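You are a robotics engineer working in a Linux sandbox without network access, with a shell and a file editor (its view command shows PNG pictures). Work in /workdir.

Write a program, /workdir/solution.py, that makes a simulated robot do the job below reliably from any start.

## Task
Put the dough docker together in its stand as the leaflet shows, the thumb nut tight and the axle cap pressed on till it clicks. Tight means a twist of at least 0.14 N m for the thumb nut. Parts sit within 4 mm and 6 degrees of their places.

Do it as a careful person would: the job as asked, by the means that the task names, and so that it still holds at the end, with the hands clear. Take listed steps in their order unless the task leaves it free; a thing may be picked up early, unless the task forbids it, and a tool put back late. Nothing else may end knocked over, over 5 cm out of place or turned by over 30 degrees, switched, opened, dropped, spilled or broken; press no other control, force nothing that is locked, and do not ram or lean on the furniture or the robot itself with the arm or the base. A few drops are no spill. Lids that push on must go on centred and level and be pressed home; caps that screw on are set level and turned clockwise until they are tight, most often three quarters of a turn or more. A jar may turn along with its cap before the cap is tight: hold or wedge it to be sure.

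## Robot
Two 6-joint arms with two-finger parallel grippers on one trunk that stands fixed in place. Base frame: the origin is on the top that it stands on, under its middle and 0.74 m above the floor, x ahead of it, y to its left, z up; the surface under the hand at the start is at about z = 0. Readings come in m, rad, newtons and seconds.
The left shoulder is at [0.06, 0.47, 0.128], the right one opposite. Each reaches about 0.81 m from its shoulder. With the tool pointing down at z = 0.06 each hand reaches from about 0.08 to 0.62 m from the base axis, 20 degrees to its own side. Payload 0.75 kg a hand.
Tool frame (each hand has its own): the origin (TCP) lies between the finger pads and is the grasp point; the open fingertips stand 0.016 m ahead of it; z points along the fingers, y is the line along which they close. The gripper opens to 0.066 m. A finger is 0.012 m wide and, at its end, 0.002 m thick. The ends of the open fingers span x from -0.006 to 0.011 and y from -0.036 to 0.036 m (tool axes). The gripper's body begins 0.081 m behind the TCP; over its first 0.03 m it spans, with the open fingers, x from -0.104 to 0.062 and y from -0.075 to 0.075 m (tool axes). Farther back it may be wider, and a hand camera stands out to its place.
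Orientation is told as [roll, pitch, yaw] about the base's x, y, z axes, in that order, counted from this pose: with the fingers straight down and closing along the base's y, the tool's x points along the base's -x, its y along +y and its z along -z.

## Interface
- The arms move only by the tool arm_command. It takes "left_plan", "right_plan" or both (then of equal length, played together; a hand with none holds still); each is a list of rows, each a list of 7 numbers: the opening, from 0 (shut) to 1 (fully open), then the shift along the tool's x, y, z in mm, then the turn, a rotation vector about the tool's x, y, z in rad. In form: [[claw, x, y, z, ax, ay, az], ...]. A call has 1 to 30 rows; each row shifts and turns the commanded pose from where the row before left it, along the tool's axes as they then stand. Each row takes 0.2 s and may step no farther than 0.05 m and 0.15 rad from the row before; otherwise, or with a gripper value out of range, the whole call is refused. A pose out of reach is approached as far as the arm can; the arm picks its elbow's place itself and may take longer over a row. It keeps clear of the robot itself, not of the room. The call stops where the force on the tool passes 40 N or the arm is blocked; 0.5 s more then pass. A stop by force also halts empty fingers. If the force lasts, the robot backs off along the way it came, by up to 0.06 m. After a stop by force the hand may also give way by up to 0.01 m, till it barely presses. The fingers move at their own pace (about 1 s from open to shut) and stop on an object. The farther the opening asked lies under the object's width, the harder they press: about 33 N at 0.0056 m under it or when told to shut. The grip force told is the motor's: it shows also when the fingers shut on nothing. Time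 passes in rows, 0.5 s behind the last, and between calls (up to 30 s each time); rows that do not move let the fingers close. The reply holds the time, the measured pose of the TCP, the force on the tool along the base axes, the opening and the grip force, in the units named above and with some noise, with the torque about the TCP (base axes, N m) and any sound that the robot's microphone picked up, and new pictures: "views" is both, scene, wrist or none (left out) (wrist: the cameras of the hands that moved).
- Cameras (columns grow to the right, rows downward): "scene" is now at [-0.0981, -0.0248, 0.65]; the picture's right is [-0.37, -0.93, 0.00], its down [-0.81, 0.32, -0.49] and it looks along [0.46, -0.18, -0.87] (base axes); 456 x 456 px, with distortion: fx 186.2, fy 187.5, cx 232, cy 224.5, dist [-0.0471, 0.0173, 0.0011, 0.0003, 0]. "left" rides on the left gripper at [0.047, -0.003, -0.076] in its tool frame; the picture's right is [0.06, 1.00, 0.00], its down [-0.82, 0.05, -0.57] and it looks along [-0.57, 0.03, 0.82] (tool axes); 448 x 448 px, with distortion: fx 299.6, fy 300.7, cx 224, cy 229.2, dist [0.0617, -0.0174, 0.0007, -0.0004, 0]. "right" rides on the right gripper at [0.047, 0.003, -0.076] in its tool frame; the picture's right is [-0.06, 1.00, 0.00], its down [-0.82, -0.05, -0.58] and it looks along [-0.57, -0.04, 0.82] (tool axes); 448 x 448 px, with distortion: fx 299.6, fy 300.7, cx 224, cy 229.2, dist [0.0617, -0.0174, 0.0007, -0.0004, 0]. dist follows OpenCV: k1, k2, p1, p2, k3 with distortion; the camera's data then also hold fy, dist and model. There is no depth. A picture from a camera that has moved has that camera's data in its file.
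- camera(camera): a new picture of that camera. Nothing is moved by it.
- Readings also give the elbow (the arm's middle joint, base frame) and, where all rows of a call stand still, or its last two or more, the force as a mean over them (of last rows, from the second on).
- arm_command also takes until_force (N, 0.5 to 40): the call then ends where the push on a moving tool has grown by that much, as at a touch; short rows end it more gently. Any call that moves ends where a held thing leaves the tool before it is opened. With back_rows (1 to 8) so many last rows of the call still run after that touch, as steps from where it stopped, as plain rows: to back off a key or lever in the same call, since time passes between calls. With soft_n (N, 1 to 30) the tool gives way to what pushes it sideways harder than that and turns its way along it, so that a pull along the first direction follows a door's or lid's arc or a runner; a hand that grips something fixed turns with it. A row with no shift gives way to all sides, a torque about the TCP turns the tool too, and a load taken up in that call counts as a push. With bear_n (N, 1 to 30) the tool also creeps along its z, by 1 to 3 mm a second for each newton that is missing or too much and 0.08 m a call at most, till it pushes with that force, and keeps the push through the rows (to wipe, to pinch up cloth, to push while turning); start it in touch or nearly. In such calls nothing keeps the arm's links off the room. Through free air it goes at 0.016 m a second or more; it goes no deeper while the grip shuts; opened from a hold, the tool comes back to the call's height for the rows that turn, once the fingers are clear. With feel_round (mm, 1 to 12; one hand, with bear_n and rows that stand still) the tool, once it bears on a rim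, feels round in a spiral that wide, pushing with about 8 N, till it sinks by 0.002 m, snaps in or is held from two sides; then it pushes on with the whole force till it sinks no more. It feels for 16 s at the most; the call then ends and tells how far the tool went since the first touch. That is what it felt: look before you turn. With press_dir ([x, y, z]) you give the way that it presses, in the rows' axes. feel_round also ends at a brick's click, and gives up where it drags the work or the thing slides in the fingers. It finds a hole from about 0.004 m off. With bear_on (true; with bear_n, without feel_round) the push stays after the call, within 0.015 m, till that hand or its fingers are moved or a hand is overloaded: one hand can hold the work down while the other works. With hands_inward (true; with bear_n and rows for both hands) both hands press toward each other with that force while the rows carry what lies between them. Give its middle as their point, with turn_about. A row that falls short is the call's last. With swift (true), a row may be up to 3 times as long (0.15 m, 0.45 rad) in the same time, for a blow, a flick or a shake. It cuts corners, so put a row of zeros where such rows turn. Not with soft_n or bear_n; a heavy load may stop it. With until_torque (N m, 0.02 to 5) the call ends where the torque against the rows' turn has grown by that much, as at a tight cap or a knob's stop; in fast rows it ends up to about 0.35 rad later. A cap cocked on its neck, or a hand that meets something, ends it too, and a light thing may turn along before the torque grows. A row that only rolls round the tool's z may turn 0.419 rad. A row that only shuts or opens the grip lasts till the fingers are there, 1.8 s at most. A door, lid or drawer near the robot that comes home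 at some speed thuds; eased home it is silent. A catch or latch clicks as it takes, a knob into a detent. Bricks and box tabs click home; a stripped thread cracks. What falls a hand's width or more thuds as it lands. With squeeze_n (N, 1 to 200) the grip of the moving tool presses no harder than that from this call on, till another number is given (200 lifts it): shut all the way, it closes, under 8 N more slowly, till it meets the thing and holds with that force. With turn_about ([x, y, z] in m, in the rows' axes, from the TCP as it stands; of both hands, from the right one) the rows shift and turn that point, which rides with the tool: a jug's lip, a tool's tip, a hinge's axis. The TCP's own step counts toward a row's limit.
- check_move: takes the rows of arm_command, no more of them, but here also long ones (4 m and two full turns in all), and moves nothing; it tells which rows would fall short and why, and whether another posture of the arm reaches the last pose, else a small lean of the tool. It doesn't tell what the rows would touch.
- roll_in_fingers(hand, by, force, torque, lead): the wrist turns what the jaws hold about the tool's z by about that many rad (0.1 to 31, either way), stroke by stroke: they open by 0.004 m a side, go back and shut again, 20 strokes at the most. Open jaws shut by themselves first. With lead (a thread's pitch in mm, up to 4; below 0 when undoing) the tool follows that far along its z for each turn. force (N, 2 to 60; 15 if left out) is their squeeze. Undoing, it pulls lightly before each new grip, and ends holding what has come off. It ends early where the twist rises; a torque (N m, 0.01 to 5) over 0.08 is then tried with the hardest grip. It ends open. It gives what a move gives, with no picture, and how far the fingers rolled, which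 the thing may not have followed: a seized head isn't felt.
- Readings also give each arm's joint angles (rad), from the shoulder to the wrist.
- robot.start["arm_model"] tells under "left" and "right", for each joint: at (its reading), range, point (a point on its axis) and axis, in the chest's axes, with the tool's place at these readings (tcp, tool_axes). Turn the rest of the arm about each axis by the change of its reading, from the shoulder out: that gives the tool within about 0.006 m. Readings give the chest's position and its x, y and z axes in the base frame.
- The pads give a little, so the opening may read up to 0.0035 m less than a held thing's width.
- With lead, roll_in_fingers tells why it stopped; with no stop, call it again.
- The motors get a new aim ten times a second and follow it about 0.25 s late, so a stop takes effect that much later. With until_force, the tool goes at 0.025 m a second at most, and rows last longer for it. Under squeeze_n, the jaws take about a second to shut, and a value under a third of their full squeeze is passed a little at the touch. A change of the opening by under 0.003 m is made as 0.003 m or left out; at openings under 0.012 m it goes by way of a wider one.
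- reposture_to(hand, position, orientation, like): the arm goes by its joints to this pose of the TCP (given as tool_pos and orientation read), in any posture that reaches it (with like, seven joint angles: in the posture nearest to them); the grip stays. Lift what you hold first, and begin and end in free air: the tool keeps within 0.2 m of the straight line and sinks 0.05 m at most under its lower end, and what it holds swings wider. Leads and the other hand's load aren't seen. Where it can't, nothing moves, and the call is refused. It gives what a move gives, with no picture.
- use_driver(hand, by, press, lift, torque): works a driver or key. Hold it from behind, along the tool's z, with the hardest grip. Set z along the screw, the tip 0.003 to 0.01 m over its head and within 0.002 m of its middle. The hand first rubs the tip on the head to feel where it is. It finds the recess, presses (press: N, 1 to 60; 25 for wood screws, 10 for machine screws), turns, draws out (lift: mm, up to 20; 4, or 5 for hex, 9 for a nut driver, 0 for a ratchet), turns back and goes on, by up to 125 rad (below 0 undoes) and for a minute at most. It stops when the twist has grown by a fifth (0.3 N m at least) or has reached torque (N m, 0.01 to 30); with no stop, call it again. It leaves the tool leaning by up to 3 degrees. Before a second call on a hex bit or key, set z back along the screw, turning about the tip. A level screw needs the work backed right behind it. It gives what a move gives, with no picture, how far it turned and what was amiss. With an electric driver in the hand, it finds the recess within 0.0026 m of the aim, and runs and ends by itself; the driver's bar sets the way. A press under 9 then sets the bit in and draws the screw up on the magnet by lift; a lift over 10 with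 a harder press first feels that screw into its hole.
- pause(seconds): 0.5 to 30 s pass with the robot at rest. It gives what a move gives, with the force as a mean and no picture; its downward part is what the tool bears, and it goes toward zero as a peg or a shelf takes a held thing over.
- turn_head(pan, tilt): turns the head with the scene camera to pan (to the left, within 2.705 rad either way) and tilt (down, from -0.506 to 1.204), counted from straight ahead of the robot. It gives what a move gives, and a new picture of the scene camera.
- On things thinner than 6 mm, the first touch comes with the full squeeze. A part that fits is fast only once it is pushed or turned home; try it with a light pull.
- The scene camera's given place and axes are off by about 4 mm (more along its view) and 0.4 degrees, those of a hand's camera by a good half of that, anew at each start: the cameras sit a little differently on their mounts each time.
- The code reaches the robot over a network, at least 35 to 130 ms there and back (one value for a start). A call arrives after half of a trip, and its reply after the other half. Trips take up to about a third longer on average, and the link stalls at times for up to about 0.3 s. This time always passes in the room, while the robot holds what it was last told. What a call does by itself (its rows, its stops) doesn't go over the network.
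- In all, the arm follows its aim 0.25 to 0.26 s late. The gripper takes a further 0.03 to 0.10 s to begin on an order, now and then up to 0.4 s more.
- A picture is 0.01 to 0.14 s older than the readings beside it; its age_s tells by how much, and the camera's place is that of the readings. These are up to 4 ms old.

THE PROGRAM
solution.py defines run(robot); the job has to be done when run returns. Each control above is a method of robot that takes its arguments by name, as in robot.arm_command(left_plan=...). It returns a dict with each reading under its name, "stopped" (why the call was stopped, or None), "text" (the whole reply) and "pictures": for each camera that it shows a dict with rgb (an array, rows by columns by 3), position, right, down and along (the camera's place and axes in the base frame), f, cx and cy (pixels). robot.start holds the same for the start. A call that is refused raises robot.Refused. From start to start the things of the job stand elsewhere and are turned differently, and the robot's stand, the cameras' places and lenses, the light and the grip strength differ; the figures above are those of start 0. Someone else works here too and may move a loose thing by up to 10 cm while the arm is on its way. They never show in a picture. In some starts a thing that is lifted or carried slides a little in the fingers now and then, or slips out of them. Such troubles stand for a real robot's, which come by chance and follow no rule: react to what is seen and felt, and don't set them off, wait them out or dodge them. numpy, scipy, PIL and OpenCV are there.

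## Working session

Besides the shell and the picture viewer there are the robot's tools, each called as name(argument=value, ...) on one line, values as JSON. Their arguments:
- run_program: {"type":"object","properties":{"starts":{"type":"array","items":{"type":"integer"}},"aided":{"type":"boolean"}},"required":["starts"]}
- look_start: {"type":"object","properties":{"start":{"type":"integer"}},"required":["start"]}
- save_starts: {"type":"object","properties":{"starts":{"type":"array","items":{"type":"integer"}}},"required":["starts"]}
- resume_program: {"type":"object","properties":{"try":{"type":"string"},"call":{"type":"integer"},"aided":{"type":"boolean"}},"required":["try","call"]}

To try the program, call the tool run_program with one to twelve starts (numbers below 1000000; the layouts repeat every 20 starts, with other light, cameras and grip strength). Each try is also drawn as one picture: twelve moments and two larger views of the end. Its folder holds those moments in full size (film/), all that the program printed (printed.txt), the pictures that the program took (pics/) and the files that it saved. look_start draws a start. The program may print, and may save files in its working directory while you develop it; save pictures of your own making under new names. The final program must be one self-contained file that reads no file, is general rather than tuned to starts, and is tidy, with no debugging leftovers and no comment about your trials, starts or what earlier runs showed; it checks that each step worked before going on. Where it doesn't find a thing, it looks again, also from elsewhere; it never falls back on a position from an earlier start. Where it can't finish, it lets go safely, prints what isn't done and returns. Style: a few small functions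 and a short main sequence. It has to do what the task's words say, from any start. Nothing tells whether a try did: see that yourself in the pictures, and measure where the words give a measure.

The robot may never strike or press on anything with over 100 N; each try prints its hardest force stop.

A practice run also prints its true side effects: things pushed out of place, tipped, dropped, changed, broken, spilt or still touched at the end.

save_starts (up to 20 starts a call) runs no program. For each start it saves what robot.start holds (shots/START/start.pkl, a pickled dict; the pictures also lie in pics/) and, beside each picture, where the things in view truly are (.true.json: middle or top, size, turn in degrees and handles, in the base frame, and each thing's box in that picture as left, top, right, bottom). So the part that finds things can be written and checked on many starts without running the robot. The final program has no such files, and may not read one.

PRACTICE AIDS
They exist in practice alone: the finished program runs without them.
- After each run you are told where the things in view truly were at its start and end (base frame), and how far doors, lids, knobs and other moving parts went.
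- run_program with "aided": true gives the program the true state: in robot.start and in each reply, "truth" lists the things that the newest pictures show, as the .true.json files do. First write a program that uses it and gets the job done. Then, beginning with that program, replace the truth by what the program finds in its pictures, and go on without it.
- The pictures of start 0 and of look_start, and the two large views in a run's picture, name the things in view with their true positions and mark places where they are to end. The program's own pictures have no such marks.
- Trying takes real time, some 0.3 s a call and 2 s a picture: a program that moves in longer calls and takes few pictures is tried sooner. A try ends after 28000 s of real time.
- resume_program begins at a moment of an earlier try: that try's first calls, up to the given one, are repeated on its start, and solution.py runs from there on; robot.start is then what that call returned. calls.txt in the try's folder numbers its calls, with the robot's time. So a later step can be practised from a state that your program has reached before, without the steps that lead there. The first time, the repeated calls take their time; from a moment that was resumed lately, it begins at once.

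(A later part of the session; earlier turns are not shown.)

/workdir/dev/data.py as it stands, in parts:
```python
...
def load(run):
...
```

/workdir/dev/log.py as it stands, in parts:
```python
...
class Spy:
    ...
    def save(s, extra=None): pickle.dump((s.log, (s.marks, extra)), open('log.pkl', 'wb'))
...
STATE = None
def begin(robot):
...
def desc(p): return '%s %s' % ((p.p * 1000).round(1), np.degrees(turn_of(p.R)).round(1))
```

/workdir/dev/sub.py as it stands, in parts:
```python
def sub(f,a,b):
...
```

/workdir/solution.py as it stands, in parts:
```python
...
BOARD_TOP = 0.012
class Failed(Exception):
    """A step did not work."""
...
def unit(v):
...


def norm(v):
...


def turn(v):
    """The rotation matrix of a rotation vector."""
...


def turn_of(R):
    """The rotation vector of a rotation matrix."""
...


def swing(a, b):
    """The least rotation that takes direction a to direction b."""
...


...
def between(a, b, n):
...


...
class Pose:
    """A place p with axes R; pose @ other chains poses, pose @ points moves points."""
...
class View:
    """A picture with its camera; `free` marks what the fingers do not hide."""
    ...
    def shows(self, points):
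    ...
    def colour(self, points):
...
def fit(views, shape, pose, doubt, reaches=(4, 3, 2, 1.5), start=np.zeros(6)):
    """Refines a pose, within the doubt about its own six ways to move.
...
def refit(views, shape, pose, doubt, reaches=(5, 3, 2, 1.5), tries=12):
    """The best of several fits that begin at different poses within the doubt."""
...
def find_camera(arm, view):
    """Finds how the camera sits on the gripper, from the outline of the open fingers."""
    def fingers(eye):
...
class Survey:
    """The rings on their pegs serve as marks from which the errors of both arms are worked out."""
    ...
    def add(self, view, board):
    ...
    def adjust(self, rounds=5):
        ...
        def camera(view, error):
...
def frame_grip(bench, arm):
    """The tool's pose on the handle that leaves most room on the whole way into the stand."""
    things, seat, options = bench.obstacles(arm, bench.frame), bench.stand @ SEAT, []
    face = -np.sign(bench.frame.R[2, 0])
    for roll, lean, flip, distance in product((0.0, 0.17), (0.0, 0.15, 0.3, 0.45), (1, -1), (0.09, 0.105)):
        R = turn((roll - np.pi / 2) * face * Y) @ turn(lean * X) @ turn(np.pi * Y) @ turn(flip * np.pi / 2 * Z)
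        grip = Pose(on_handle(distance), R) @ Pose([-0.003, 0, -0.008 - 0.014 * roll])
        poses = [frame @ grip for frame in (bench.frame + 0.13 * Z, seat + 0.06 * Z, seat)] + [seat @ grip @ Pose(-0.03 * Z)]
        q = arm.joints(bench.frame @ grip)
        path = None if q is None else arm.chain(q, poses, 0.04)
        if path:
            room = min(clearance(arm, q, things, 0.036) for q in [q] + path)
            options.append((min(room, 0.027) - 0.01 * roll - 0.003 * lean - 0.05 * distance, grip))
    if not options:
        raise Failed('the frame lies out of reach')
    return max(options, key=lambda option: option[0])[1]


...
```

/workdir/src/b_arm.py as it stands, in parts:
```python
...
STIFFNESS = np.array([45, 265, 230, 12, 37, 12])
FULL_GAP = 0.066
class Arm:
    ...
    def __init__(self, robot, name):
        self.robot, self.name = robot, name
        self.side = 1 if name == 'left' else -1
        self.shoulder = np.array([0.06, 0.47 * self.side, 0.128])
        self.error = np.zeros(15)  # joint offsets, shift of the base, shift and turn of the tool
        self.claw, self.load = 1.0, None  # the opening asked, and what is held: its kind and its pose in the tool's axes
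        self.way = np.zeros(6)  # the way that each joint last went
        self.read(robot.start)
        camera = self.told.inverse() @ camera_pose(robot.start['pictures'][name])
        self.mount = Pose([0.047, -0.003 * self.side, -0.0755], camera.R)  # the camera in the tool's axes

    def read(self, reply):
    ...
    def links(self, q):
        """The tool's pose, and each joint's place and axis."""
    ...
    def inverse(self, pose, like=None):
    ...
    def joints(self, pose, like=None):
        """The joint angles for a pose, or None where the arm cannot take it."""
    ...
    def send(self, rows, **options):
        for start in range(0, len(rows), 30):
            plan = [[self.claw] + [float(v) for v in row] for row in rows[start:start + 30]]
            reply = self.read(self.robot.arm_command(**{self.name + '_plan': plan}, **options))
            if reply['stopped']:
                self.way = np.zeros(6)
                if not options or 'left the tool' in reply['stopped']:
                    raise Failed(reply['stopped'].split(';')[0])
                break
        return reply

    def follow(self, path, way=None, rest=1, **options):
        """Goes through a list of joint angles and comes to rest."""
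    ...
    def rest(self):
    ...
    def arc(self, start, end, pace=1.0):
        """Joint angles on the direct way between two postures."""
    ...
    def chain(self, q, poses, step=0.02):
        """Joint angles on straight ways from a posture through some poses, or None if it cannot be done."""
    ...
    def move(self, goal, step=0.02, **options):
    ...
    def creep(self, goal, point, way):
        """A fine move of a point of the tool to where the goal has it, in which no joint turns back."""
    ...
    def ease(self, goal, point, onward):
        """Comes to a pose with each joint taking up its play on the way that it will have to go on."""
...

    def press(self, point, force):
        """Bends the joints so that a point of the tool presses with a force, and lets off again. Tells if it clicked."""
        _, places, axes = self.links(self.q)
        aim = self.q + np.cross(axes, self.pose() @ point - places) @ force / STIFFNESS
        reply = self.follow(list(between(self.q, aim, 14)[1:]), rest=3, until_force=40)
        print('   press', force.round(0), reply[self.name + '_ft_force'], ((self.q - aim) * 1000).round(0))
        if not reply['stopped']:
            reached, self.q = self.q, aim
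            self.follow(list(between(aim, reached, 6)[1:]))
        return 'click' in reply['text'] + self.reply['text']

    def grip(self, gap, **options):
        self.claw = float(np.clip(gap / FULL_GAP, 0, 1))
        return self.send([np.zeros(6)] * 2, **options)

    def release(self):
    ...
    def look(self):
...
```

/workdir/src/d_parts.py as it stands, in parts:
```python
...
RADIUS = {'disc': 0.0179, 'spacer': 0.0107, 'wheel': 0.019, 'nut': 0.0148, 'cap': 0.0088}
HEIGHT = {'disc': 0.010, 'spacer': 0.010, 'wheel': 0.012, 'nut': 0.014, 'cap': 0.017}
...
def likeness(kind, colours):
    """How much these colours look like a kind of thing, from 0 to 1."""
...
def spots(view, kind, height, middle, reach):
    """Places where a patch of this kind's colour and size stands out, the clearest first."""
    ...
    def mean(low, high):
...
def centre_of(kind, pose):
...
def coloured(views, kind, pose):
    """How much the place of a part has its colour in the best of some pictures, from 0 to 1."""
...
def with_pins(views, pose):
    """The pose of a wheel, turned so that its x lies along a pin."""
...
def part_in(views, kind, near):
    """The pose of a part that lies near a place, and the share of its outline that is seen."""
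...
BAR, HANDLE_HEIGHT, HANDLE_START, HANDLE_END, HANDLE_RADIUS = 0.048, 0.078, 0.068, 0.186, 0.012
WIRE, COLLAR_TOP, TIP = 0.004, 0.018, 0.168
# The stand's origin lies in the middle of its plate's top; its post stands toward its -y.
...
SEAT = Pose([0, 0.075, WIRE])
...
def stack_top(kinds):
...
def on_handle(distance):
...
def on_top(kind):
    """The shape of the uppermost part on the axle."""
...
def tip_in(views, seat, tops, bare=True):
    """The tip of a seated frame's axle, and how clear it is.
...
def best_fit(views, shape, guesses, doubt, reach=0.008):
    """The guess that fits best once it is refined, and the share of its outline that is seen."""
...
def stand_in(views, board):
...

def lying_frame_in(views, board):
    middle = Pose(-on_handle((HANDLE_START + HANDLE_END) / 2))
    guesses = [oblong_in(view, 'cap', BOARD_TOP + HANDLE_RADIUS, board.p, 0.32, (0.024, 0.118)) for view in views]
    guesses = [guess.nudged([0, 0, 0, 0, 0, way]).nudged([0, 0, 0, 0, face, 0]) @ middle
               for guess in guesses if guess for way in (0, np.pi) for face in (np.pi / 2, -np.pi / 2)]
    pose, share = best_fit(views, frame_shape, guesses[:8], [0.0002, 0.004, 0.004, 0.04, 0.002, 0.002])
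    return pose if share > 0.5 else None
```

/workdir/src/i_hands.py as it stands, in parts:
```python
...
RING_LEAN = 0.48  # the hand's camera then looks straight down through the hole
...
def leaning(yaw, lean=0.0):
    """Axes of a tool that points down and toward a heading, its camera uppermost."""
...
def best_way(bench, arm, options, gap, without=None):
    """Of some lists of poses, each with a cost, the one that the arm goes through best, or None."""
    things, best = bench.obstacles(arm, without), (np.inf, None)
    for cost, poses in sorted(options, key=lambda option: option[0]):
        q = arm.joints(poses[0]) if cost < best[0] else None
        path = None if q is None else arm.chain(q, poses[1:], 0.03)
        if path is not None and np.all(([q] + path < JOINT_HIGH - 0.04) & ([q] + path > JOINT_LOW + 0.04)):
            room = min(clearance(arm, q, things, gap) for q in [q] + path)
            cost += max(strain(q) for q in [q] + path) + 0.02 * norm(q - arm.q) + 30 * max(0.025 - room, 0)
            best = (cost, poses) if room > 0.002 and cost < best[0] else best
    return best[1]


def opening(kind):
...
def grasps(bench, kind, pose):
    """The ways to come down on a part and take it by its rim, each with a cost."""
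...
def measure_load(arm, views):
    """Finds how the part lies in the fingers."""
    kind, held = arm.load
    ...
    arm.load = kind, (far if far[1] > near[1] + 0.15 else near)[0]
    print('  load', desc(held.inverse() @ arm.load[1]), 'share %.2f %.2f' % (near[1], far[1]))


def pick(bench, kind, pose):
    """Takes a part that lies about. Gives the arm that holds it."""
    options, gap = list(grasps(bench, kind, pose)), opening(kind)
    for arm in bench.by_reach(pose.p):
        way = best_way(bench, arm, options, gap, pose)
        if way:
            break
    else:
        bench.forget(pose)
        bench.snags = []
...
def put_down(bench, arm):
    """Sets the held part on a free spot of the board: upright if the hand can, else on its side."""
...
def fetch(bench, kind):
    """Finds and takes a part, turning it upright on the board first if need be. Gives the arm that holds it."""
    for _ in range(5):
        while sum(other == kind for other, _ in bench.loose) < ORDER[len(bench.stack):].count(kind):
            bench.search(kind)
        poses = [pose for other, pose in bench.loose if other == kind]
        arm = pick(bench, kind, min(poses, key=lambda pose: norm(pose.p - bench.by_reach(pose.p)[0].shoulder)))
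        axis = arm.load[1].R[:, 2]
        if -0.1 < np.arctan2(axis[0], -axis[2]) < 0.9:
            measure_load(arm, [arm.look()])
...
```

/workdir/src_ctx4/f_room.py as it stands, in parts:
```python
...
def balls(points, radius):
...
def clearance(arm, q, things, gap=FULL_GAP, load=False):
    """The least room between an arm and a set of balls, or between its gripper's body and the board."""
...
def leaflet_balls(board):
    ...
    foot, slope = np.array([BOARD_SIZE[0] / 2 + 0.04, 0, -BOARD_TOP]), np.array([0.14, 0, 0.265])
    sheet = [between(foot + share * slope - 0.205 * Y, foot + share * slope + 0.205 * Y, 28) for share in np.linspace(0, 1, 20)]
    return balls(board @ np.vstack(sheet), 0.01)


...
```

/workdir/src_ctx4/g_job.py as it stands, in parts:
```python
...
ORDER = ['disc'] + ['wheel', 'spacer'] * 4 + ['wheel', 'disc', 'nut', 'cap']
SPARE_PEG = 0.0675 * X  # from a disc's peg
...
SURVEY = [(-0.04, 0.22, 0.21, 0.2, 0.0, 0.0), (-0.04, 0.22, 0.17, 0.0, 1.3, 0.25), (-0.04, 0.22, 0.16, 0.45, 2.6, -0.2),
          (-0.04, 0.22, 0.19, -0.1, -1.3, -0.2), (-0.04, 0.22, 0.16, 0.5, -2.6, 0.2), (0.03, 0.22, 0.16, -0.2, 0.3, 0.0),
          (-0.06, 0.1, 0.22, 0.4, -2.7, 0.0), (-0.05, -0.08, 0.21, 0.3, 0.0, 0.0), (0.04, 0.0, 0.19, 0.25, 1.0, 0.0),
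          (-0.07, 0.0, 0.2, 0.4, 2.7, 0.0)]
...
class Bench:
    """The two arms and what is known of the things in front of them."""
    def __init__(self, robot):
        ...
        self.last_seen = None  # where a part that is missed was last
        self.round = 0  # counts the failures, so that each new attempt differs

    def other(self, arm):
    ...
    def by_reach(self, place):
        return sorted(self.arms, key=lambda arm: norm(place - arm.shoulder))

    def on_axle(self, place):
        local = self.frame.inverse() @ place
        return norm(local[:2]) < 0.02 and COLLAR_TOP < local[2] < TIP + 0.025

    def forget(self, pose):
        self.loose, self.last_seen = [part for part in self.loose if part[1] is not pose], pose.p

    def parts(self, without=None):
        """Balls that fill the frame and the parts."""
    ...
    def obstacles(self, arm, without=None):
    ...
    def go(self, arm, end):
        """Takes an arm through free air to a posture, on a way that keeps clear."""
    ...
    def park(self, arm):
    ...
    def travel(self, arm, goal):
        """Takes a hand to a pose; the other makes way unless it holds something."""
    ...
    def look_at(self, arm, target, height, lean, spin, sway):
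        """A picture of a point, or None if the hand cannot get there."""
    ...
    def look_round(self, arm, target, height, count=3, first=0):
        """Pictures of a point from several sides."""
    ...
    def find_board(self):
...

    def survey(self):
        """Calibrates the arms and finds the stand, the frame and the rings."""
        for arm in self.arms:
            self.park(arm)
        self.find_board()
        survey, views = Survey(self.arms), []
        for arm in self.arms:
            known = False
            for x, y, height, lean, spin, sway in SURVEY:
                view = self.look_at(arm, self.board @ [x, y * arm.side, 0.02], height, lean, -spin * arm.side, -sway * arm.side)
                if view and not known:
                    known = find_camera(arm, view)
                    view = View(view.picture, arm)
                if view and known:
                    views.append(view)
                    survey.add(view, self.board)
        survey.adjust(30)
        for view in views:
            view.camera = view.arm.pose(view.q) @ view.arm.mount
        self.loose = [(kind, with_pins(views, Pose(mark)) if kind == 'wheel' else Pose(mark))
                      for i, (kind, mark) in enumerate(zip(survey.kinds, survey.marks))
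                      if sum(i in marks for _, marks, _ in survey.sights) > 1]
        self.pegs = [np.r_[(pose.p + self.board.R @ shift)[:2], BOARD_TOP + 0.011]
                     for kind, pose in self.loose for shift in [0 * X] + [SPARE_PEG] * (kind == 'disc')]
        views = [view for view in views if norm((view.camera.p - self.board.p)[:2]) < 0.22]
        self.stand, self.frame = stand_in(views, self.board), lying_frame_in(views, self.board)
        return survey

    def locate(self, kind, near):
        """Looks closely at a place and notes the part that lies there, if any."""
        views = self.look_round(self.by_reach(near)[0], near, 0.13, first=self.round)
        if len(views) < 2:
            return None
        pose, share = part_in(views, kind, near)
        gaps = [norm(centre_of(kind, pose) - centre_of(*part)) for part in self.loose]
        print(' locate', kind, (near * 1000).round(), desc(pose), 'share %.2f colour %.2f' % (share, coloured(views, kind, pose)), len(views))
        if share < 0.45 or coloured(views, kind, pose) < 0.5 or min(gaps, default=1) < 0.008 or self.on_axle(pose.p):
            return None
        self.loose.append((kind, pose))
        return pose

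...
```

```bash
cd /workdir; cat > tmp/ed.py <<'E'
import sys; sys.path.insert(0,'dev')
from sub import sub
# ---- arm
sub('src/b_arm.py','''            reply = self.read(self.robot.arm_command(**{self.name + '_plan': plan}, **options))
            if reply['stopped']:
                self.way = np.zeros(6)
                if not options or 'left the tool' in reply['stopped']:
                    raise Failed(reply['stopped'].split(';')[0])
                break
''','''            reply = self.read(self.robot.arm_command(**{self.name + '_plan': plan}, **options))
            self.clicks += any(sound in str(reply.get('heard')) for sound in ('snap', 'click'))
            if reply['stopped']:
                self.way, lost = np.zeros(6), 'left the tool' in reply['stopped']
                self.load = None if lost else self.load
                if lost or not options:
                    raise Failed(reply['stopped'].split(';')[0])
                break
''')
sub('src/b_arm.py','''        self.read(robot.start)
''','''        self.clicks = 0  # how many were heard during its moves
        self.read(robot.start)
''')
s=open('src/b_arm.py').read()
a=s.index('    def press('); b=s.index('    def grip(')
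s=s[:a]+'''    def press(self, point, force):
        """Bends the joints so that a point of the tool presses with a force, and lets off again."""
        _, places, axes = self.links(self.q)
        aim = self.q + np.cross(axes, self.pose() @ point - places) @ force / STIFFNESS
        if not self.follow(list(between(self.q, aim, 14)[1:]), rest=3, until_force=40)['stopped']:
            print('   press', force.round(0), self.reply[self.name + '_ft_force'], ((self.q - aim) * 1000).round(0))  # dbg
            reached, self.q = self.q, aim
            self.follow(list(between(aim, reached, 6)[1:]), np.zeros(6))

'''+s[b:]
open('src/b_arm.py','w').write(s)
# ---- room
sub('src/f_room.py','''    sheet = [between(foot + share * slope - 0.205 * Y, foot + share * slope + 0.205 * Y, 28) for share in np.linspace(0, 1, 20)]
    return balls(board @ np.vstack(sheet), 0.01)
''','''    lines = [(foot + share * slope, min(0.07 * share, 0.012)) for share in np.linspace(0, 1, 22) ** 1.3]
    return np.vstack([balls(board @ between(line - 0.21 * Y, line + 0.21 * Y, 28 if size > 0.01 else 56), size) for line, size in lines])
''')
# ---- bench
sub('src/g_job.py','''        return sorted(self.arms, key=lambda arm: norm(place - arm.shoulder))
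''','''        return sorted(self.arms, key=lambda arm: bool(arm.load) + norm(place - arm.shoulder))
''')
sub('src/g_job.py','''        local = self.frame.inverse() @ place
        return norm(local[:2]) < 0.02 and COLLAR_TOP < local[2] < TIP + 0.025
''','''        local = self.frame.inverse() @ place if self.frame else -Z
        return norm(local[:2]) < 0.02 and COLLAR_TOP < local[2] < TIP + 0.025
''')
s=open('src/g_job.py').read()
a=s.index('    def survey(')
s=s[:a]+'''    def survey(self):
        """Calibrates the arms and finds the rings, the stand and the frame."""
        for arm in self.arms:
            self.park(arm)
        self.find_board()
        survey, views = Survey(self.arms), []
        for arm in self.arms:
            known = False
            for x, y, height, lean, spin, sway in np.roll(SURVEY, self.round, 0):
                target = self.board @ [x, y * arm.side, 0.02]
                view = self.look_at(arm, target, height + 0.01 * self.round, lean, -spin * arm.side, -sway * arm.side)
                if view and not known:
                    known = find_camera(arm, view)
                    view = View(view.picture, arm)
                if view and known:
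                    views.append(view)
                    survey.add(view, self.board)
            if sum(view.arm is arm for view, _, _ in survey.sights) < 6:
                raise Failed(f'the {arm.name} hand does not see the rings')
        survey.adjust(30)
        print('survey %.2f' % survey.spread, len(survey.kinds), len(survey.sights))  # dbg
        if survey.spread > 0.3:
            raise Failed('the pictures do not agree')
        for view in views:
            view.camera = view.arm.pose(view.q) @ view.arm.mount
        self.loose = [(kind, with_pins(views, Pose(mark)) if kind == 'wheel' else Pose(mark))
                      for i, (kind, mark) in enumerate(zip(survey.kinds, survey.marks))
                      if sum(i in marks for _, marks, _ in survey.sights) > 1]
        self.pegs = [np.r_[(pose.p + self.board.R @ shift)[:2], BOARD_TOP + 0.011]
                     for kind, pose in self.loose for shift in [0 * X] + [SPARE_PEG] * (kind == 'disc')]
        views = [view for view in views if norm((view.camera.p - self.board.p)[:2]) < 0.22]
        self.stand, self.frame = stand_in(views, self.board), frame_in(views, self.board)

    def sweep(self, start, height):
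        """Pictures of the board and the table round it, from a place outward, each with the point looked at."""
        targets = [self.board @ [x, y, 0] for x in (-0.2, -0.02, 0.16) for y in np.linspace(-0.36, 0.36, 5)]
        for target in [np.r_[start[:2], BOARD_TOP]] + sorted(targets, key=lambda target: norm(target - start)):
            for view in self.look_round(self.by_reach(target)[0], target, height, 1, 2 + self.round):
                yield view, target

    def find(self, name, finder, start, middle=0 * Z):
        """The pose of the stand or the frame, looked for anew."""
        for view, _ in self.sweep(start, 0.27):
            rough = finder([view], self.board)
            pose = rough and finder(self.look_round(view.arm, rough @ middle, 0.25, 4, self.round), self.board)
            print(' find', name, rough and desc(rough), pose and desc(pose))  # dbg
            if pose:
                return pose
        raise Failed(f'the {name} is not to be seen')

    def locate(self, kind, near):
        """Looks closely at a place and notes the part that lies there, if any."""
        views = self.look_round(self.by_reach(near)[0], near, 0.13, first=self.round)
        if len(views) < 2:
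            return None
        pose, share = part_in(views, kind, near)
        gaps = [norm(centre_of(kind, pose) - centre_of(*part)) for part in self.loose]
        print(' locate', kind, (near * 1000).round(), desc(pose), 'share %.2f colour %.2f' % (share, coloured(views, kind, pose)), len(views))  # dbg
        if share < 0.45 or coloured(views, kind, pose) < 0.5 or min(gaps, default=1) < 0.008 or self.on_axle(pose.p):
            return None
        self.loose.append((kind, pose))
        return pose

    def search(self, kind):
        """Looks for a part that is not yet known."""
        tried = []
        for view, target in self.sweep(self.board @ [0.12, -0.22, 0] if self.last_seen is None else self.last_seen, 0.2):
            things = self.parts()
            for spot in spots(view, kind, BOARD_TOP + HEIGHT[kind], target, 0.16)[:4]:
                aside = norm(np.cross(things[:, :3] - spot, unit(view.camera.p - spot))) - things[:, 3]
                if np.all(aside > 0.004 + 0.014 * (kind == 'wheel')) and all(norm(spot - other) > 0.02 for other in tried):
                    tried.append(spot)
                    if self.locate(kind, spot):
                        return
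        raise Failed(f'a {kind} is not to be seen')

    def find_parts(self):
        for kind in ORDER[len(self.stack):]:
            while sum(other == kind for other, _ in self.loose) < ORDER[len(self.stack):].count(kind):
                self.search(kind)
'''
open('src/g_job.py','w').write(s)
sub('src/d_parts.py','''def lying_frame_in(views, board):
    middle = Pose(-on_handle((HANDLE_START + HANDLE_END) / 2))
''','''def frame_in(views, board):
    """The frame as it lies on the board, flat or propped up on something."""
    middle = Pose(-HANDLE_MIDDLE)
''')
sub('src/d_parts.py','''    pose, share = best_fit(views, frame_shape, guesses[:8], [0.0002, 0.004, 0.004, 0.04, 0.002, 0.002])
    return pose if share > 0.5 else None
''','''    pose, share = best_fit(views, frame_shape, guesses[:8], [0.0002, 0.004, 0.004, 0.04, 0.002, 0.002])
    if share < 0.6 and guesses:
        fits = [refit(views, upright_frame, guess, [0.006, 0.005, 0.005, 0.05, 0.2, 0.08], (9, 6, 4, 3, 2, 1.5)) for guess in guesses[:4]]
        pose, share, _ = max(fits + [(pose, share + 0.15, 0)], key=lambda result: result[1])
        share -= 0.15
    return pose if share > 0.45 else None
''')
sub('src/d_parts.py','''WIRE, COLLAR_TOP, TIP''','''HANDLE_MIDDLE = np.array([0, -(HANDLE_START + HANDLE_END) / 2, HANDLE_HEIGHT])
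WIRE, COLLAR_TOP, TIP''')
# ---- hands
sub('src/i_hands.py','''30 * max(0.025 - room, 0)
''','''30 * max(0.025 - room, 0) + 200 * max(0.008 - room, 0)
''')
sub('src/i_hands.py','''    options, gap = list(grasps(bench, kind, pose)), opening(kind)
''','''    options, gap = list(grasps(bench, kind, pose)), opening(kind)
    if kind == 'cap':  # it is about as tall as wide, so that at need it can be taken askew
        options += [(cost + 3, poses) for cost, poses in grasps(bench, kind, Pose(centre_of(kind, pose) + HEIGHT[kind] / 2 * Z))]
''')
sub('src/i_hands.py','''        if -0.1 < np.arctan2(axis[0], -axis[2]) < 0.9:''','''        if -0.1 < np.arctan2(axis[0], -axis[2]) < 0.9 and abs(axis[1]) < 0.15:''')
sub('src/i_hands.py','''        while sum(other == kind for other, _ in bench.loose) < ORDER[len(bench.stack):].count(kind):
            bench.search(kind)
''','''        bench.find_parts()
''')
s=open('src/i_hands.py').read()
import re
s=re.sub(r"(?m)^(\s*print\(.*\))$",r"\1  # dbg",s)
open('src/i_hands.py','w').write(s)
E
python3 tmp/ed.py
cat > src/h_frame.py <<'E'


# ---------------------------------------------------------------- seating the frame

def frame_grip(bench, arm):
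    """The tool's pose on the handle that leaves most room on the whole way into the stand."""
    things, seat, options = bench.obstacles(arm, bench.frame), bench.stand @ SEAT, []
    for face, roll, lean, flip, distance in product((1, -1), (0.0, 0.17), (0.0, 0.15, 0.3, 0.45), (1, -1), (0.09, 0.105)):
        R = turn((roll - np.pi / 2) * face * Y) @ turn(lean * X) @ turn(np.pi * Y) @ turn(flip * np.pi / 2 * Z)
        grip = Pose(on_handle(distance), R) @ Pose([-0.003, 0, -0.008 - 0.014 * roll])
        poses = [frame @ grip for frame in (bench.frame + 0.13 * Z, seat + 0.06 * Z, seat)] + [seat @ grip @ Pose(-0.03 * Z)]
        q = arm.joints(bench.frame @ grip)
        path = None if q is None else arm.chain(q, poses, 0.04)
        room = min(clearance(arm, q, things, 0.036) for q in [q] + path) if path else 0
        if room > 0.002:
            options.append((min(room, 0.027) - 0.01 * roll - 0.003 * lean - 0.05 * distance, grip))
    return max(options, key=lambda option: option[0], default=(0, None))[1]


def take_frame(bench):
    """Takes the frame by its handle and lifts it. Gives the arm that holds it."""
    for arm in bench.by_reach(bench.frame @ HANDLE_MIDDLE):
        grip = frame_grip(bench, arm)
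        if grip:
            break
    else:
        raise Failed('there is no room to take the frame')
    goal = bench.frame @ grip
    arm.grip(0.037)
    bench.travel(arm, goal @ Pose(-0.07 * Z))
    view = arm.look()
    seen, share, _ = fit([view], upright_frame, bench.frame, [0.001, 0.002, 0.002, 0.01, 0.002, 0.002])
    along = seen @ between(on_handle(HANDLE_START + 0.005), on_handle(HANDLE_END - 0.005), 12)
    red = np.sum(likeness('cap', view.colour(along)) * view.shows(along)) / max(view.shows(along).sum(), 4)
    print('grip', arm.name, desc(grip), 'frame', desc(bench.frame), desc(seen), 'share %.2f red %.2f' % (share, red))  # dbg
    if share < 0.35 or red < 0.6 or norm(seen @ grip.p - goal.p) > 0.004:
        raise Failed('the frame is not where it was')
    arm.ease(goal @ Pose(-0.012 * Z), 0 * Z, 0.01 * goal.R[:, 2])
    arm.creep(goal, 0 * Z, arm.way)
    arm.grip(0)
    if abs(arm.gap - 2 * HANDLE_RADIUS + 0.001) > 0.003:
        raise Failed('the fingers have missed the handle')
    arm.load = 'frame', arm.pose().inverse() @ bench.frame
    bench.last_seen, bench.lifted_from, bench.frame = goal.p, arm.pose(), None
    arm.move(arm.pose() + 0.03 * Z, 0.01)
    arm.move(arm.pose() + min(0.1, 0.16 - arm.pose().p[2]) * Z)
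    return arm


def side_views(bench, arm):
    """Pictures of the stand from two or three sides."""
    target = bench.stand @ SEAT @ [0, -0.04, 0.06]
    views = [bench.look_at(arm, target, 0.25, lean, 0, sway) for lean, sway in ((0.45, -0.4), (0.4, 0.0), (0.3, 0.4))]
    views = [view for view in views if view]
    return views if len(views) > 1 else bench.look_round(arm, target, 0.27)


def watch_stand(bench, arm):
    """Measures the stand again, or finds it anew if it has been moved. Gives the pictures."""
    for _ in range(2):
        views = side_views(bench, arm)
        stand, share, _ = fit(views, stand_shape, bench.stand, [0.004, 0.004, 0.0005, 0, 0, 0.04], (6, 4, 3, 2, 1.5))
        print('stand', desc(bench.stand), desc(stand), 'share %.2f' % share, len(views))  # dbg
        bench.stand = stand if share > 0.5 else bench.find('stand', stand_in, bench.stand.p)
        if share > 0.5:
            return views
    raise Failed('the stand is not to be seen')


def upright_frame_in(views, guess):
    """The frame near a pose, or None."""
    pose, share, _ = refit(views, upright_frame, guess, [0.002] * 3 + [0.02] * 3, tries=20)
    print(' frame', desc(guess.inverse() @ pose), 'share %.2f' % share)  # dbg
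    if share < 0.6:
        pose, share, _ = refit(views, upright_frame, guess, [0.006] * 3 + [0.1] * 3, (12, 8, 5, 3, 2, 1.5), 60)
        print(' frame', desc(guess.inverse() @ pose), 'share %.2f' % share)  # dbg
    return pose if share > 0.55 else None


def lower_frame(bench, arm):
    """Brings the held frame over the stand, has the other hand look at both, and sets it in."""
    for _ in range(4):
        watch_stand(bench, bench.other(arm))
        seat = bench.stand @ SEAT
        arm.move((seat + 0.06 * Z) @ arm.load[1].inverse())
        arm.move((seat + 0.028 * Z) @ arm.load[1].inverse(), 0.008)
        bench.frame = arm.pose() @ arm.load[1]
        frame = upright_frame_in(watch_stand(bench, bench.other(arm)) + [arm.look()], bench.frame)
        if not frame:
            raise Failed('the frame is not to be seen in the hand')
        seat, held = bench.stand @ SEAT, arm.pose().inverse() @ frame
        arm.load = 'frame', held
        if norm(frame.p - seat.p - 0.028 * Z) < 0.012:
            arm.ease((seat + 0.015 * Z) @ held.inverse(), held.p, -0.008 * Z)
            arm.creep((seat + 0.001 * Z) @ held.inverse(), held.p, arm.way)
            print('at', desc(seat.inverse() @ arm.pose() @ held))  # dbg
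            if norm(arm.pose() @ held.p - seat.p) < 0.006:
                bench.frame = seat
                arm.release()
                return arm.move(arm.pose() @ Pose(-0.03 * Z), 0.01)
        arm.move(arm.pose() + 0.04 * Z, 0.01)
    raise Failed('the frame does not go into the stand')


def is_seated(bench, arm):
    """Looks whether the frame is in the stand, and notes how it is there."""
    views = watch_stand(bench, arm)
    bench.frame = upright_frame_in(views, bench.stand @ SEAT)
    if not bench.frame:
        return False
    off = (bench.stand @ SEAT).inverse() @ bench.frame
    print('seated', desc(off))  # dbg
    return norm(off.p) < 0.004 and abs(off.R[2, 1]) < 0.03 and norm(turn_of(off.R)) < 0.11


def seat_frame(bench):
    bench.stand = bench.stand or bench.find('stand', stand_in, bench.board.p)
    if bench.round and is_seated(bench, bench.left):
        return
    start = bench.board.p if bench.last_seen is None else bench.last_seen
    bench.frame = bench.frame or bench.find('frame', frame_in, start, HANDLE_MIDDLE / 2 + 0.04 * Z)
    arm = take_frame(bench)
    lower_frame(bench, arm)
    if not is_seated(bench, bench.other(arm)):
        raise Failed('the frame does not sit in the stand')
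E
cat > src/j_axle.py <<'E'


# ---------------------------------------------------------------- putting parts on the axle

PITCH, THREAD_LENGTH, CAP_DEPTH = 0.00125, 0.008, 0.010
TIGHT, FIRM = 0.3, 0.24  # twists as read, with about 0.06 N m of the wrist's friction in them
FINGERTIPS = np.array([0.0034, 0, 0.017])


def place_of(kinds):
    """The height on the axle at which the top of the last of some parts belongs."""
    return TIP + HEIGHT['cap'] - CAP_DEPTH if kinds[-1] == 'cap' else stack_top(kinds)


def note_tip(bench, tip):
    """Notes how the frame leans in its stand."""
    seat = bench.stand @ SEAT
    bench.frame = Pose(tip, swing(Z, unit(tip - seat.p)) @ seat.R) @ Pose(-TIP * Z)


def sight_axle(bench, arm, station, hider, new=None):
    """Finds the axle in two pictures, taken from both sides of a pose on the frame past a point of the tool.

    A new part may be on it. Gives the pictures.
    """
    tops = [(bench.stack[-1], place_of(bench.stack))] if bench.stack else []
    if new:
        tops += [(new, place_of(bench.stack + [new]) + more) for more in (0, THREAD_LENGTH / 2, THREAD_LENGTH)[:3 if new == 'nut' else 1]]
    for attempt in range(3):
        tool = bench.frame @ station + 0.006 * attempt * Z
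        sight = tool.R @ (hider - arm.mount.p)
        shadow, aside = sight * [1, 1, 0] * 0.025 / -sight[2], (0.042 - 0.005 * attempt) * unit(tool.R[:, 0] * [1, 1, 0])
        if norm(arm.pose().p - tool.p) > 0.06 or norm(turn_of(arm.pose().R.T @ tool.R)) > 0.3 or attempt:
            bench.travel(arm, tool + (0.018 * Z - aside - shadow))
        views = []
        for side in (-1, 1):
            arm.move(tool + (side * aside - shadow), 0.015)
            views.append(arm.look())
        tip, clear = tip_in(views, bench.stand @ SEAT, tops)
        if 'cap' in (new, *bench.stack):
            capped = tip_in(views, bench.stand @ SEAT, [('cap', place_of(ORDER))], False)
            tip, clear = capped if coloured(views, 'cap', Pose(capped[0] + 0.007 * Z)) > 0.5 else (tip, clear)
        print('  tip', ((tip - bench.stand @ SEAT @ (TIP * Z)) * 1000).round(1), round(clear, 2))  # dbg
        if clear > 0.47:
            note_tip(bench, tip)
            return views
        if attempt == 1:
            bench.go(arm, arm.rest())
            watch_stand(bench, bench.other(arm))
            bench.frame = bench.stand @ SEAT
    raise Failed('the axle is not to be seen')


def thread(bench, arm, depth):
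    """Brings the hole of the held part onto the axle and slides it down by some depth."""
    def at(height):
        return Pose((TIP + HEIGHT[kind] + height) * Z, spin) @ arm.load[1].inverse()

    kind, options = arm.load[0], []
    for yaw in np.arange(10) * np.pi / 5:
        spin = turn(yaw * Z)
        options.append((0, [bench.frame @ at(0.02), bench.frame @ at(-depth)]))
    way = best_way(bench, arm, options, arm.gap, bench.frame)
    if not way:
        raise Failed('there is no room to reach the axle')
    spin = (bench.frame.inverse() @ way[0] @ arm.load[1]).R
    for _ in range(5):
        measure_load(arm, sight_axle(bench, arm, at(0.012), arm.load[1].p))
        mouth = arm.load[1] @ (-HEIGHT[kind] * Z)
        arm.ease(bench.frame @ at(0.002), mouth, -0.008 * Z)
        before = bench.frame.inverse() @ arm.pose() @ mouth - TIP * Z  # dbg
        arm.creep(bench.frame @ at(-0.009), mouth, arm.way)
        inside = TIP - (bench.frame.inverse() @ arm.pose() @ mouth)[2]
        print('  before', (before * 1000).round(1), 'inside %.1f' % (inside * 1000))  # dbg
        if inside > 0.0045:
            arm.load = None
            if depth > 0.01:
                arm.move(arm.pose() + (inside - depth) * bench.frame.R[:, 2], 0.006)
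            return mouth
        arm.move(arm.pose() + 0.014 * Z, 0.005)
    raise Failed(f'the {kind} does not go onto the axle')


def rise(bench, arm):
    """Opens the fingers and takes them up past the axle's tip."""
    arm.release()
    arm.move(arm.pose() + max(TIP + 0.04 - (bench.frame.inverse() @ arm.pose()).p[2], 0.02) * bench.frame.R[:, 2], 0.012)


def over_axle(bench, arm, height, lean, gap):
    """The best pose for a tool at some height over the axle's tip."""
    tip = bench.frame @ (TIP * Z)
    way = best_way(bench, arm, [(0, [Pose(tip + height * Z, leaning(yaw, lean))]) for yaw in np.arange(20) * np.pi / 10], gap)
    if not way:
        raise Failed('there is no room over the axle')
    return way[0]


def height_off(bench, arm, kind):
    """How far a new part on the axle is above its place, or None if it is not to be seen there."""
    arm.grip(0.05)
    views = sight_axle(bench, arm, bench.frame.inverse() @ over_axle(bench, arm, 0.045, RING_LEAN, 0.05), 0.01 * Z, kind)
    top = place_of(bench.stack + [kind])
    fits = [fit(views, on_top(kind), bench.frame @ Pose((top + more) * Z), [0.001, 0.001, 0.002, 0, 0, 0], (3, 2, 1.5))
            for more in (0, 0.004, 0.008)[:3 if kind in ('nut', 'cap') else 1]]
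    pose, share, _ = max(fits, key=lambda result: result[1])
    off = bench.frame.inverse() @ pose.p - top * Z
    under = coloured(views, bench.stack[-1], bench.frame @ Pose(stack_top(bench.stack) * Z)) if bench.stack else 0
    print('  on axle', kind, (off * 1000).round(1), 'share %.2f colour %.2f under %.2f' % (share, coloured(views, kind, pose), under))  # dbg
    if kind == 'wheel':
        return 0 if coloured(views, kind, pose) > 0.5 > under else None
    return off[2] if share + 0.5 * coloured(views, kind, pose) > 0.7 else None


def nut_grip(bench, arm, height):
    """The tool's pose on the nut, with the fingers closing along the line on which the frame can rock."""
    grip = bench.frame @ Pose((place_of(ORDER[:-1]) + height + 0.0075) * Z)
    return min((grip @ Pose(R=leaning(yaw)) for yaw in (np.pi / 2, -np.pi / 2)), key=lambda goal: abs(arm.inverse(goal)[5] + 1.2))


def grip_nut(arm, goal):
    for _ in range(3):
        if norm(arm.pose().p - goal.p) > 0.0018:
            arm.move(goal, 0.004)
    if arm.pose().p[2] < goal.p[2] + 0.004:
        arm.grip(0)
    if abs(arm.gap - 2 * RADIUS['nut'] + 0.0015) > 0.003:
        raise Failed('the fingers have missed the nut')


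def take_nut(bench, arm, height):
    """Takes the nut where it is on the axle and sets the frame upright by it."""
    goal = nut_grip(bench, arm, height)
    arm.grip(FULL_GAP)
    bench.travel(arm, goal + 0.045 * Z)
    arm.move(goal + 0.006 * Z, 0.006)
    grip_nut(arm, goal)
    seat = bench.stand @ SEAT
    note_tip(bench, seat @ (seat.inverse() @ bench.frame @ (TIP * Z) * [0, 1, 1]))
    for _ in range(2):
        arm.move(nut_grip(bench, arm, height), 0.003)


def tighten(arm):
    """Turns the held nut on in small steps till it is tight, or firm when the fingers begin to slip. Tells if it is."""
    def twist():
        return -arm.pose().R[:, 2] @ arm.send([np.zeros(6)])[arm.name + '_ft_torque']

    most = 0
    for _ in range(30):
        arm.send([[0, 0, 0, 0, 0, 0.02]])
        now = twist()
        now = np.mean([twist() for _ in range(3)]) if now > 0.18 else now
        most = max(most, now)
        print('   step q6 %.3f T %.3f' % (arm.q[5], now), arm.gap)  # dbg
        if most > TIGHT or most > max(FIRM, now + 0.04):
            break
    return most > FIRM


def screw_nut(bench, arm, height):
    """Turns the nut down in half turns, then tight."""
    take_nut(bench, arm, height)
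    snug = height < 0.001
    for _ in range(24):
        start = arm.q[5]
        if snug and tighten(arm):
            return
        step = [0, 0, 0.05 * PITCH * 1000 / (2 * np.pi), 0, 0, 0.05]
        snug = bool(arm.send([step] * int(min(2.9 - arm.q[5], np.pi) / 0.05), until_torque=0.1)['stopped'])
        height = max(height - (arm.q[5] - start) * PITCH / (2 * np.pi), 0)
        print('  stroke %.2f..%.2f' % (start, arm.q[5]), desc((bench.stand @ SEAT).inverse() @ arm.pose())[:20], 'height %.1f' % (height * 1000), arm.gap)  # dbg
        if arm.gap < 0.024:
            raise Failed('the nut has slipped from the fingers')
        goal = nut_grip(bench, arm, height)
        arm.grip(0.056)
        arm.follow(arm.arc(arm.q, np.r_[arm.q[:5], arm.inverse(goal)[5] - arm.error[5]], 2))
        grip_nut(arm, goal)
    raise Failed('the nut does not get tight')


def press_home(bench, arm, point, forces):
    """Presses down the axle with a point of the tool, harder each time, till there is a click."""
    for force in forces:
        if not bench.cap_clicked():
            arm.press(point, -force * bench.frame.R[:, 2])


def press_cap(bench, arm, height):
    """Presses the cap, which stands on the axle, with the tips of the shut fingers."""
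    arm.grip(0)
    top = over_axle(bench, arm, HEIGHT['cap'] - CAP_DEPTH + height + 0.03, 0.0, 0.0) + -0.03 * Z
    goal = top @ Pose(-FINGERTIPS)
    bench.travel(arm, goal + 0.03 * Z)
    arm.ease(goal + 0.005 * Z, FINGERTIPS, -0.008 * Z)
    arm.creep(goal + -0.001 * Z, FINGERTIPS, arm.way)
    press_home(bench, arm, FINGERTIPS, (6, 13, 20))
    arm.move(arm.pose() + 0.025 * Z, 0.01)


def put_on(bench, kind):
    """Fetches a part and lets it down the axle. Gives the arm that did so."""
    arm, room = fetch(bench, kind), TIP - stack_top(bench.stack)
    depth = {'nut': room - THREAD_LENGTH, 'cap': CAP_DEPTH}.get(kind) or min(0.055 + HEIGHT[kind], room - 0.005)
    bench.clicks = sum(arm.clicks for arm in bench.arms)
    mouth = thread(bench, arm, depth)
    if kind == 'cap':
        press_home(bench, arm, mouth, (5, 8, 11))
    rise(bench, arm)
    return arm


def add_part(bench, kind):
    """Puts the next part on the axle. After a mishap it first looks whether the part is there already."""
    arm = bench.by_reach(bench.frame.p)[0]
    off = height_off(bench, arm, kind) if bench.round else None
    if off is None:
        arm = put_on(bench, kind)
        off = height_off(bench, arm, kind)
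    if off is not None and kind == 'nut':
        screw_nut(bench, arm, off)
        rise(bench, arm)
        off = height_off(bench, arm, kind)
    if off is not None and kind == 'cap' and not bench.cap_clicked():
        press_cap(bench, arm, off)
        off = height_off(bench, arm, kind)
    if off is None or abs(off) > 0.003:
        raise Failed(f'the {kind} is not in its place')
    bench.stack.append(kind)


def set_upright(bench):
    """Straightens the frame if it leans in its stand."""
    arm, seat = bench.by_reach(bench.frame.p)[0], bench.stand @ SEAT
    for attempt in range(4):
        if attempt or bench.round:
            arm.grip(0.05)
            sight_axle(bench, arm, bench.frame.inverse() @ over_axle(bench, arm, 0.045, RING_LEAN, 0.05), 0.01 * Z)
        if norm(bench.frame @ (TIP * Z) - seat @ (TIP * Z)) < 0.003:
            return
        take_nut(bench, arm, 0)
        rise(bench, arm)
    raise Failed('the frame leans in its stand')
E
cat > src/k_main.py <<'E'


# ---------------------------------------------------------------- the job

def free_hand(bench, arm):
    """Sets down what a hand holds and lifts it clear."""
    if arm.load and arm.load[0] == 'frame':
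        arm.move(arm.pose() + 0.04 * Z, 0.01)
        arm.move(bench.lifted_from + 0.1 * Z)
        arm.move(bench.lifted_from + 0.002 * Z, 0.01)
        bench.frame = None
    elif arm.load and arm.gap > 0.01:
        arm.move(arm.pose() + 0.02 * Z, 0.01)
        return put_down(bench, arm)
    elif bench.on_axle(arm.pose().p):
        return rise(bench, arm)
    if arm.claw == 0 or arm.pose().p[2] < 0.1:
        bench.last_seen = arm.pose().p
        arm.release()
        arm.move(arm.pose() + 0.04 * Z, 0.01)


def let_go(bench):
    for arm in bench.arms:
        try:
            free_hand(bench, arm)
        except (Failed, bench.robot.Refused) as mishap:
            print(f'Trouble in freeing the {arm.name} hand: {mishap}')


def persist(bench, step, *arguments):
    """Tries a step till it has worked."""
    for bench.round in range(7):
        try:
            return step(bench, *arguments)
        except (Failed, bench.robot.Refused) as mishap:
            print(f'Trouble: {mishap}')
            let_go(bench)
    raise Failed


def run(robot):
    bench = Bench(robot)
    steps = [('surveying the board', Bench.survey), ('finding the parts', Bench.find_parts), ('seating the frame', seat_frame)]
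    steps += [(f'putting on part {i + 1} ({kind})', add_part, kind) for i, kind in enumerate(ORDER)]
    steps += [('setting the frame upright', set_upright)]
    try:
        while steps:
            persist(bench, *steps[0][1:])
            steps.pop(0)
    except Failed:
        print('Not done: ' + ', '.join(step[0] for step in steps))
    for arm in bench.arms:
        try:
            persist(bench, Bench.park, arm)
        except Failed:
            print(f'Not done: taking the {arm.name} arm away')
E
cat > tmp/ed.py <<'E'
import sys; sys.path.insert(0,'dev')
from sub import sub
sub('src/g_job.py','''        self.round = 0  # counts''','''        self.lifted_from = None  # the tool's pose where it took the frame
        self.clicks = 0  # how many had been heard before the newest part came to the axle
        self.round = 0  # counts''')
sub('src/g_job.py','''    def forget(self, pose):''','''    def cap_clicked(self):
        return sum(arm.clicks for arm in self.arms) > self.clicks

    def forget(self, pose):''')
E
python3 tmp/ed.py
cat > dev/full.py <<'E'
_persist = persist
def persist(bench, step, *arguments):
    r = _persist(bench, step, *arguments)
    if step is not Bench.park: bench.robot.mark({'add_part': 'ring%d' % len(bench.stack), 'seat_frame': 'frame'}.get(step.__name__, step.__name__), bench)
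    return r
_run, _Bench = run, Bench
def run(robot):
    global Bench
    robot, bench = begin(robot)
    try:
        steps = [(Bench.survey,), (Bench.find_parts,), (seat_frame,)] + [(add_part, k) for k in ORDER] + [(set_upright,)]
        if STATE: steps = steps[(3 + len(bench.stack) if bench.frame and bench.frame.R[2, 2] > .9 else 1):]
        try:
            for s in steps: persist(bench, *s)
            print('ALL DONE')
        except Failed:
            print('NOT DONE', s)
        for arm in bench.arms: persist(bench, Bench.park, arm)
    except Exception:
        print(traceback.format_exc()[-900:])
    robot.save()
    print('=' * 2000)
E
dev/mk.sh dev/log.py dev/full.py; python3 -m pyflakes solution.py 2>&1 | head
```

```text
1734 solution.py
python3.13: No module named pyflakes
```

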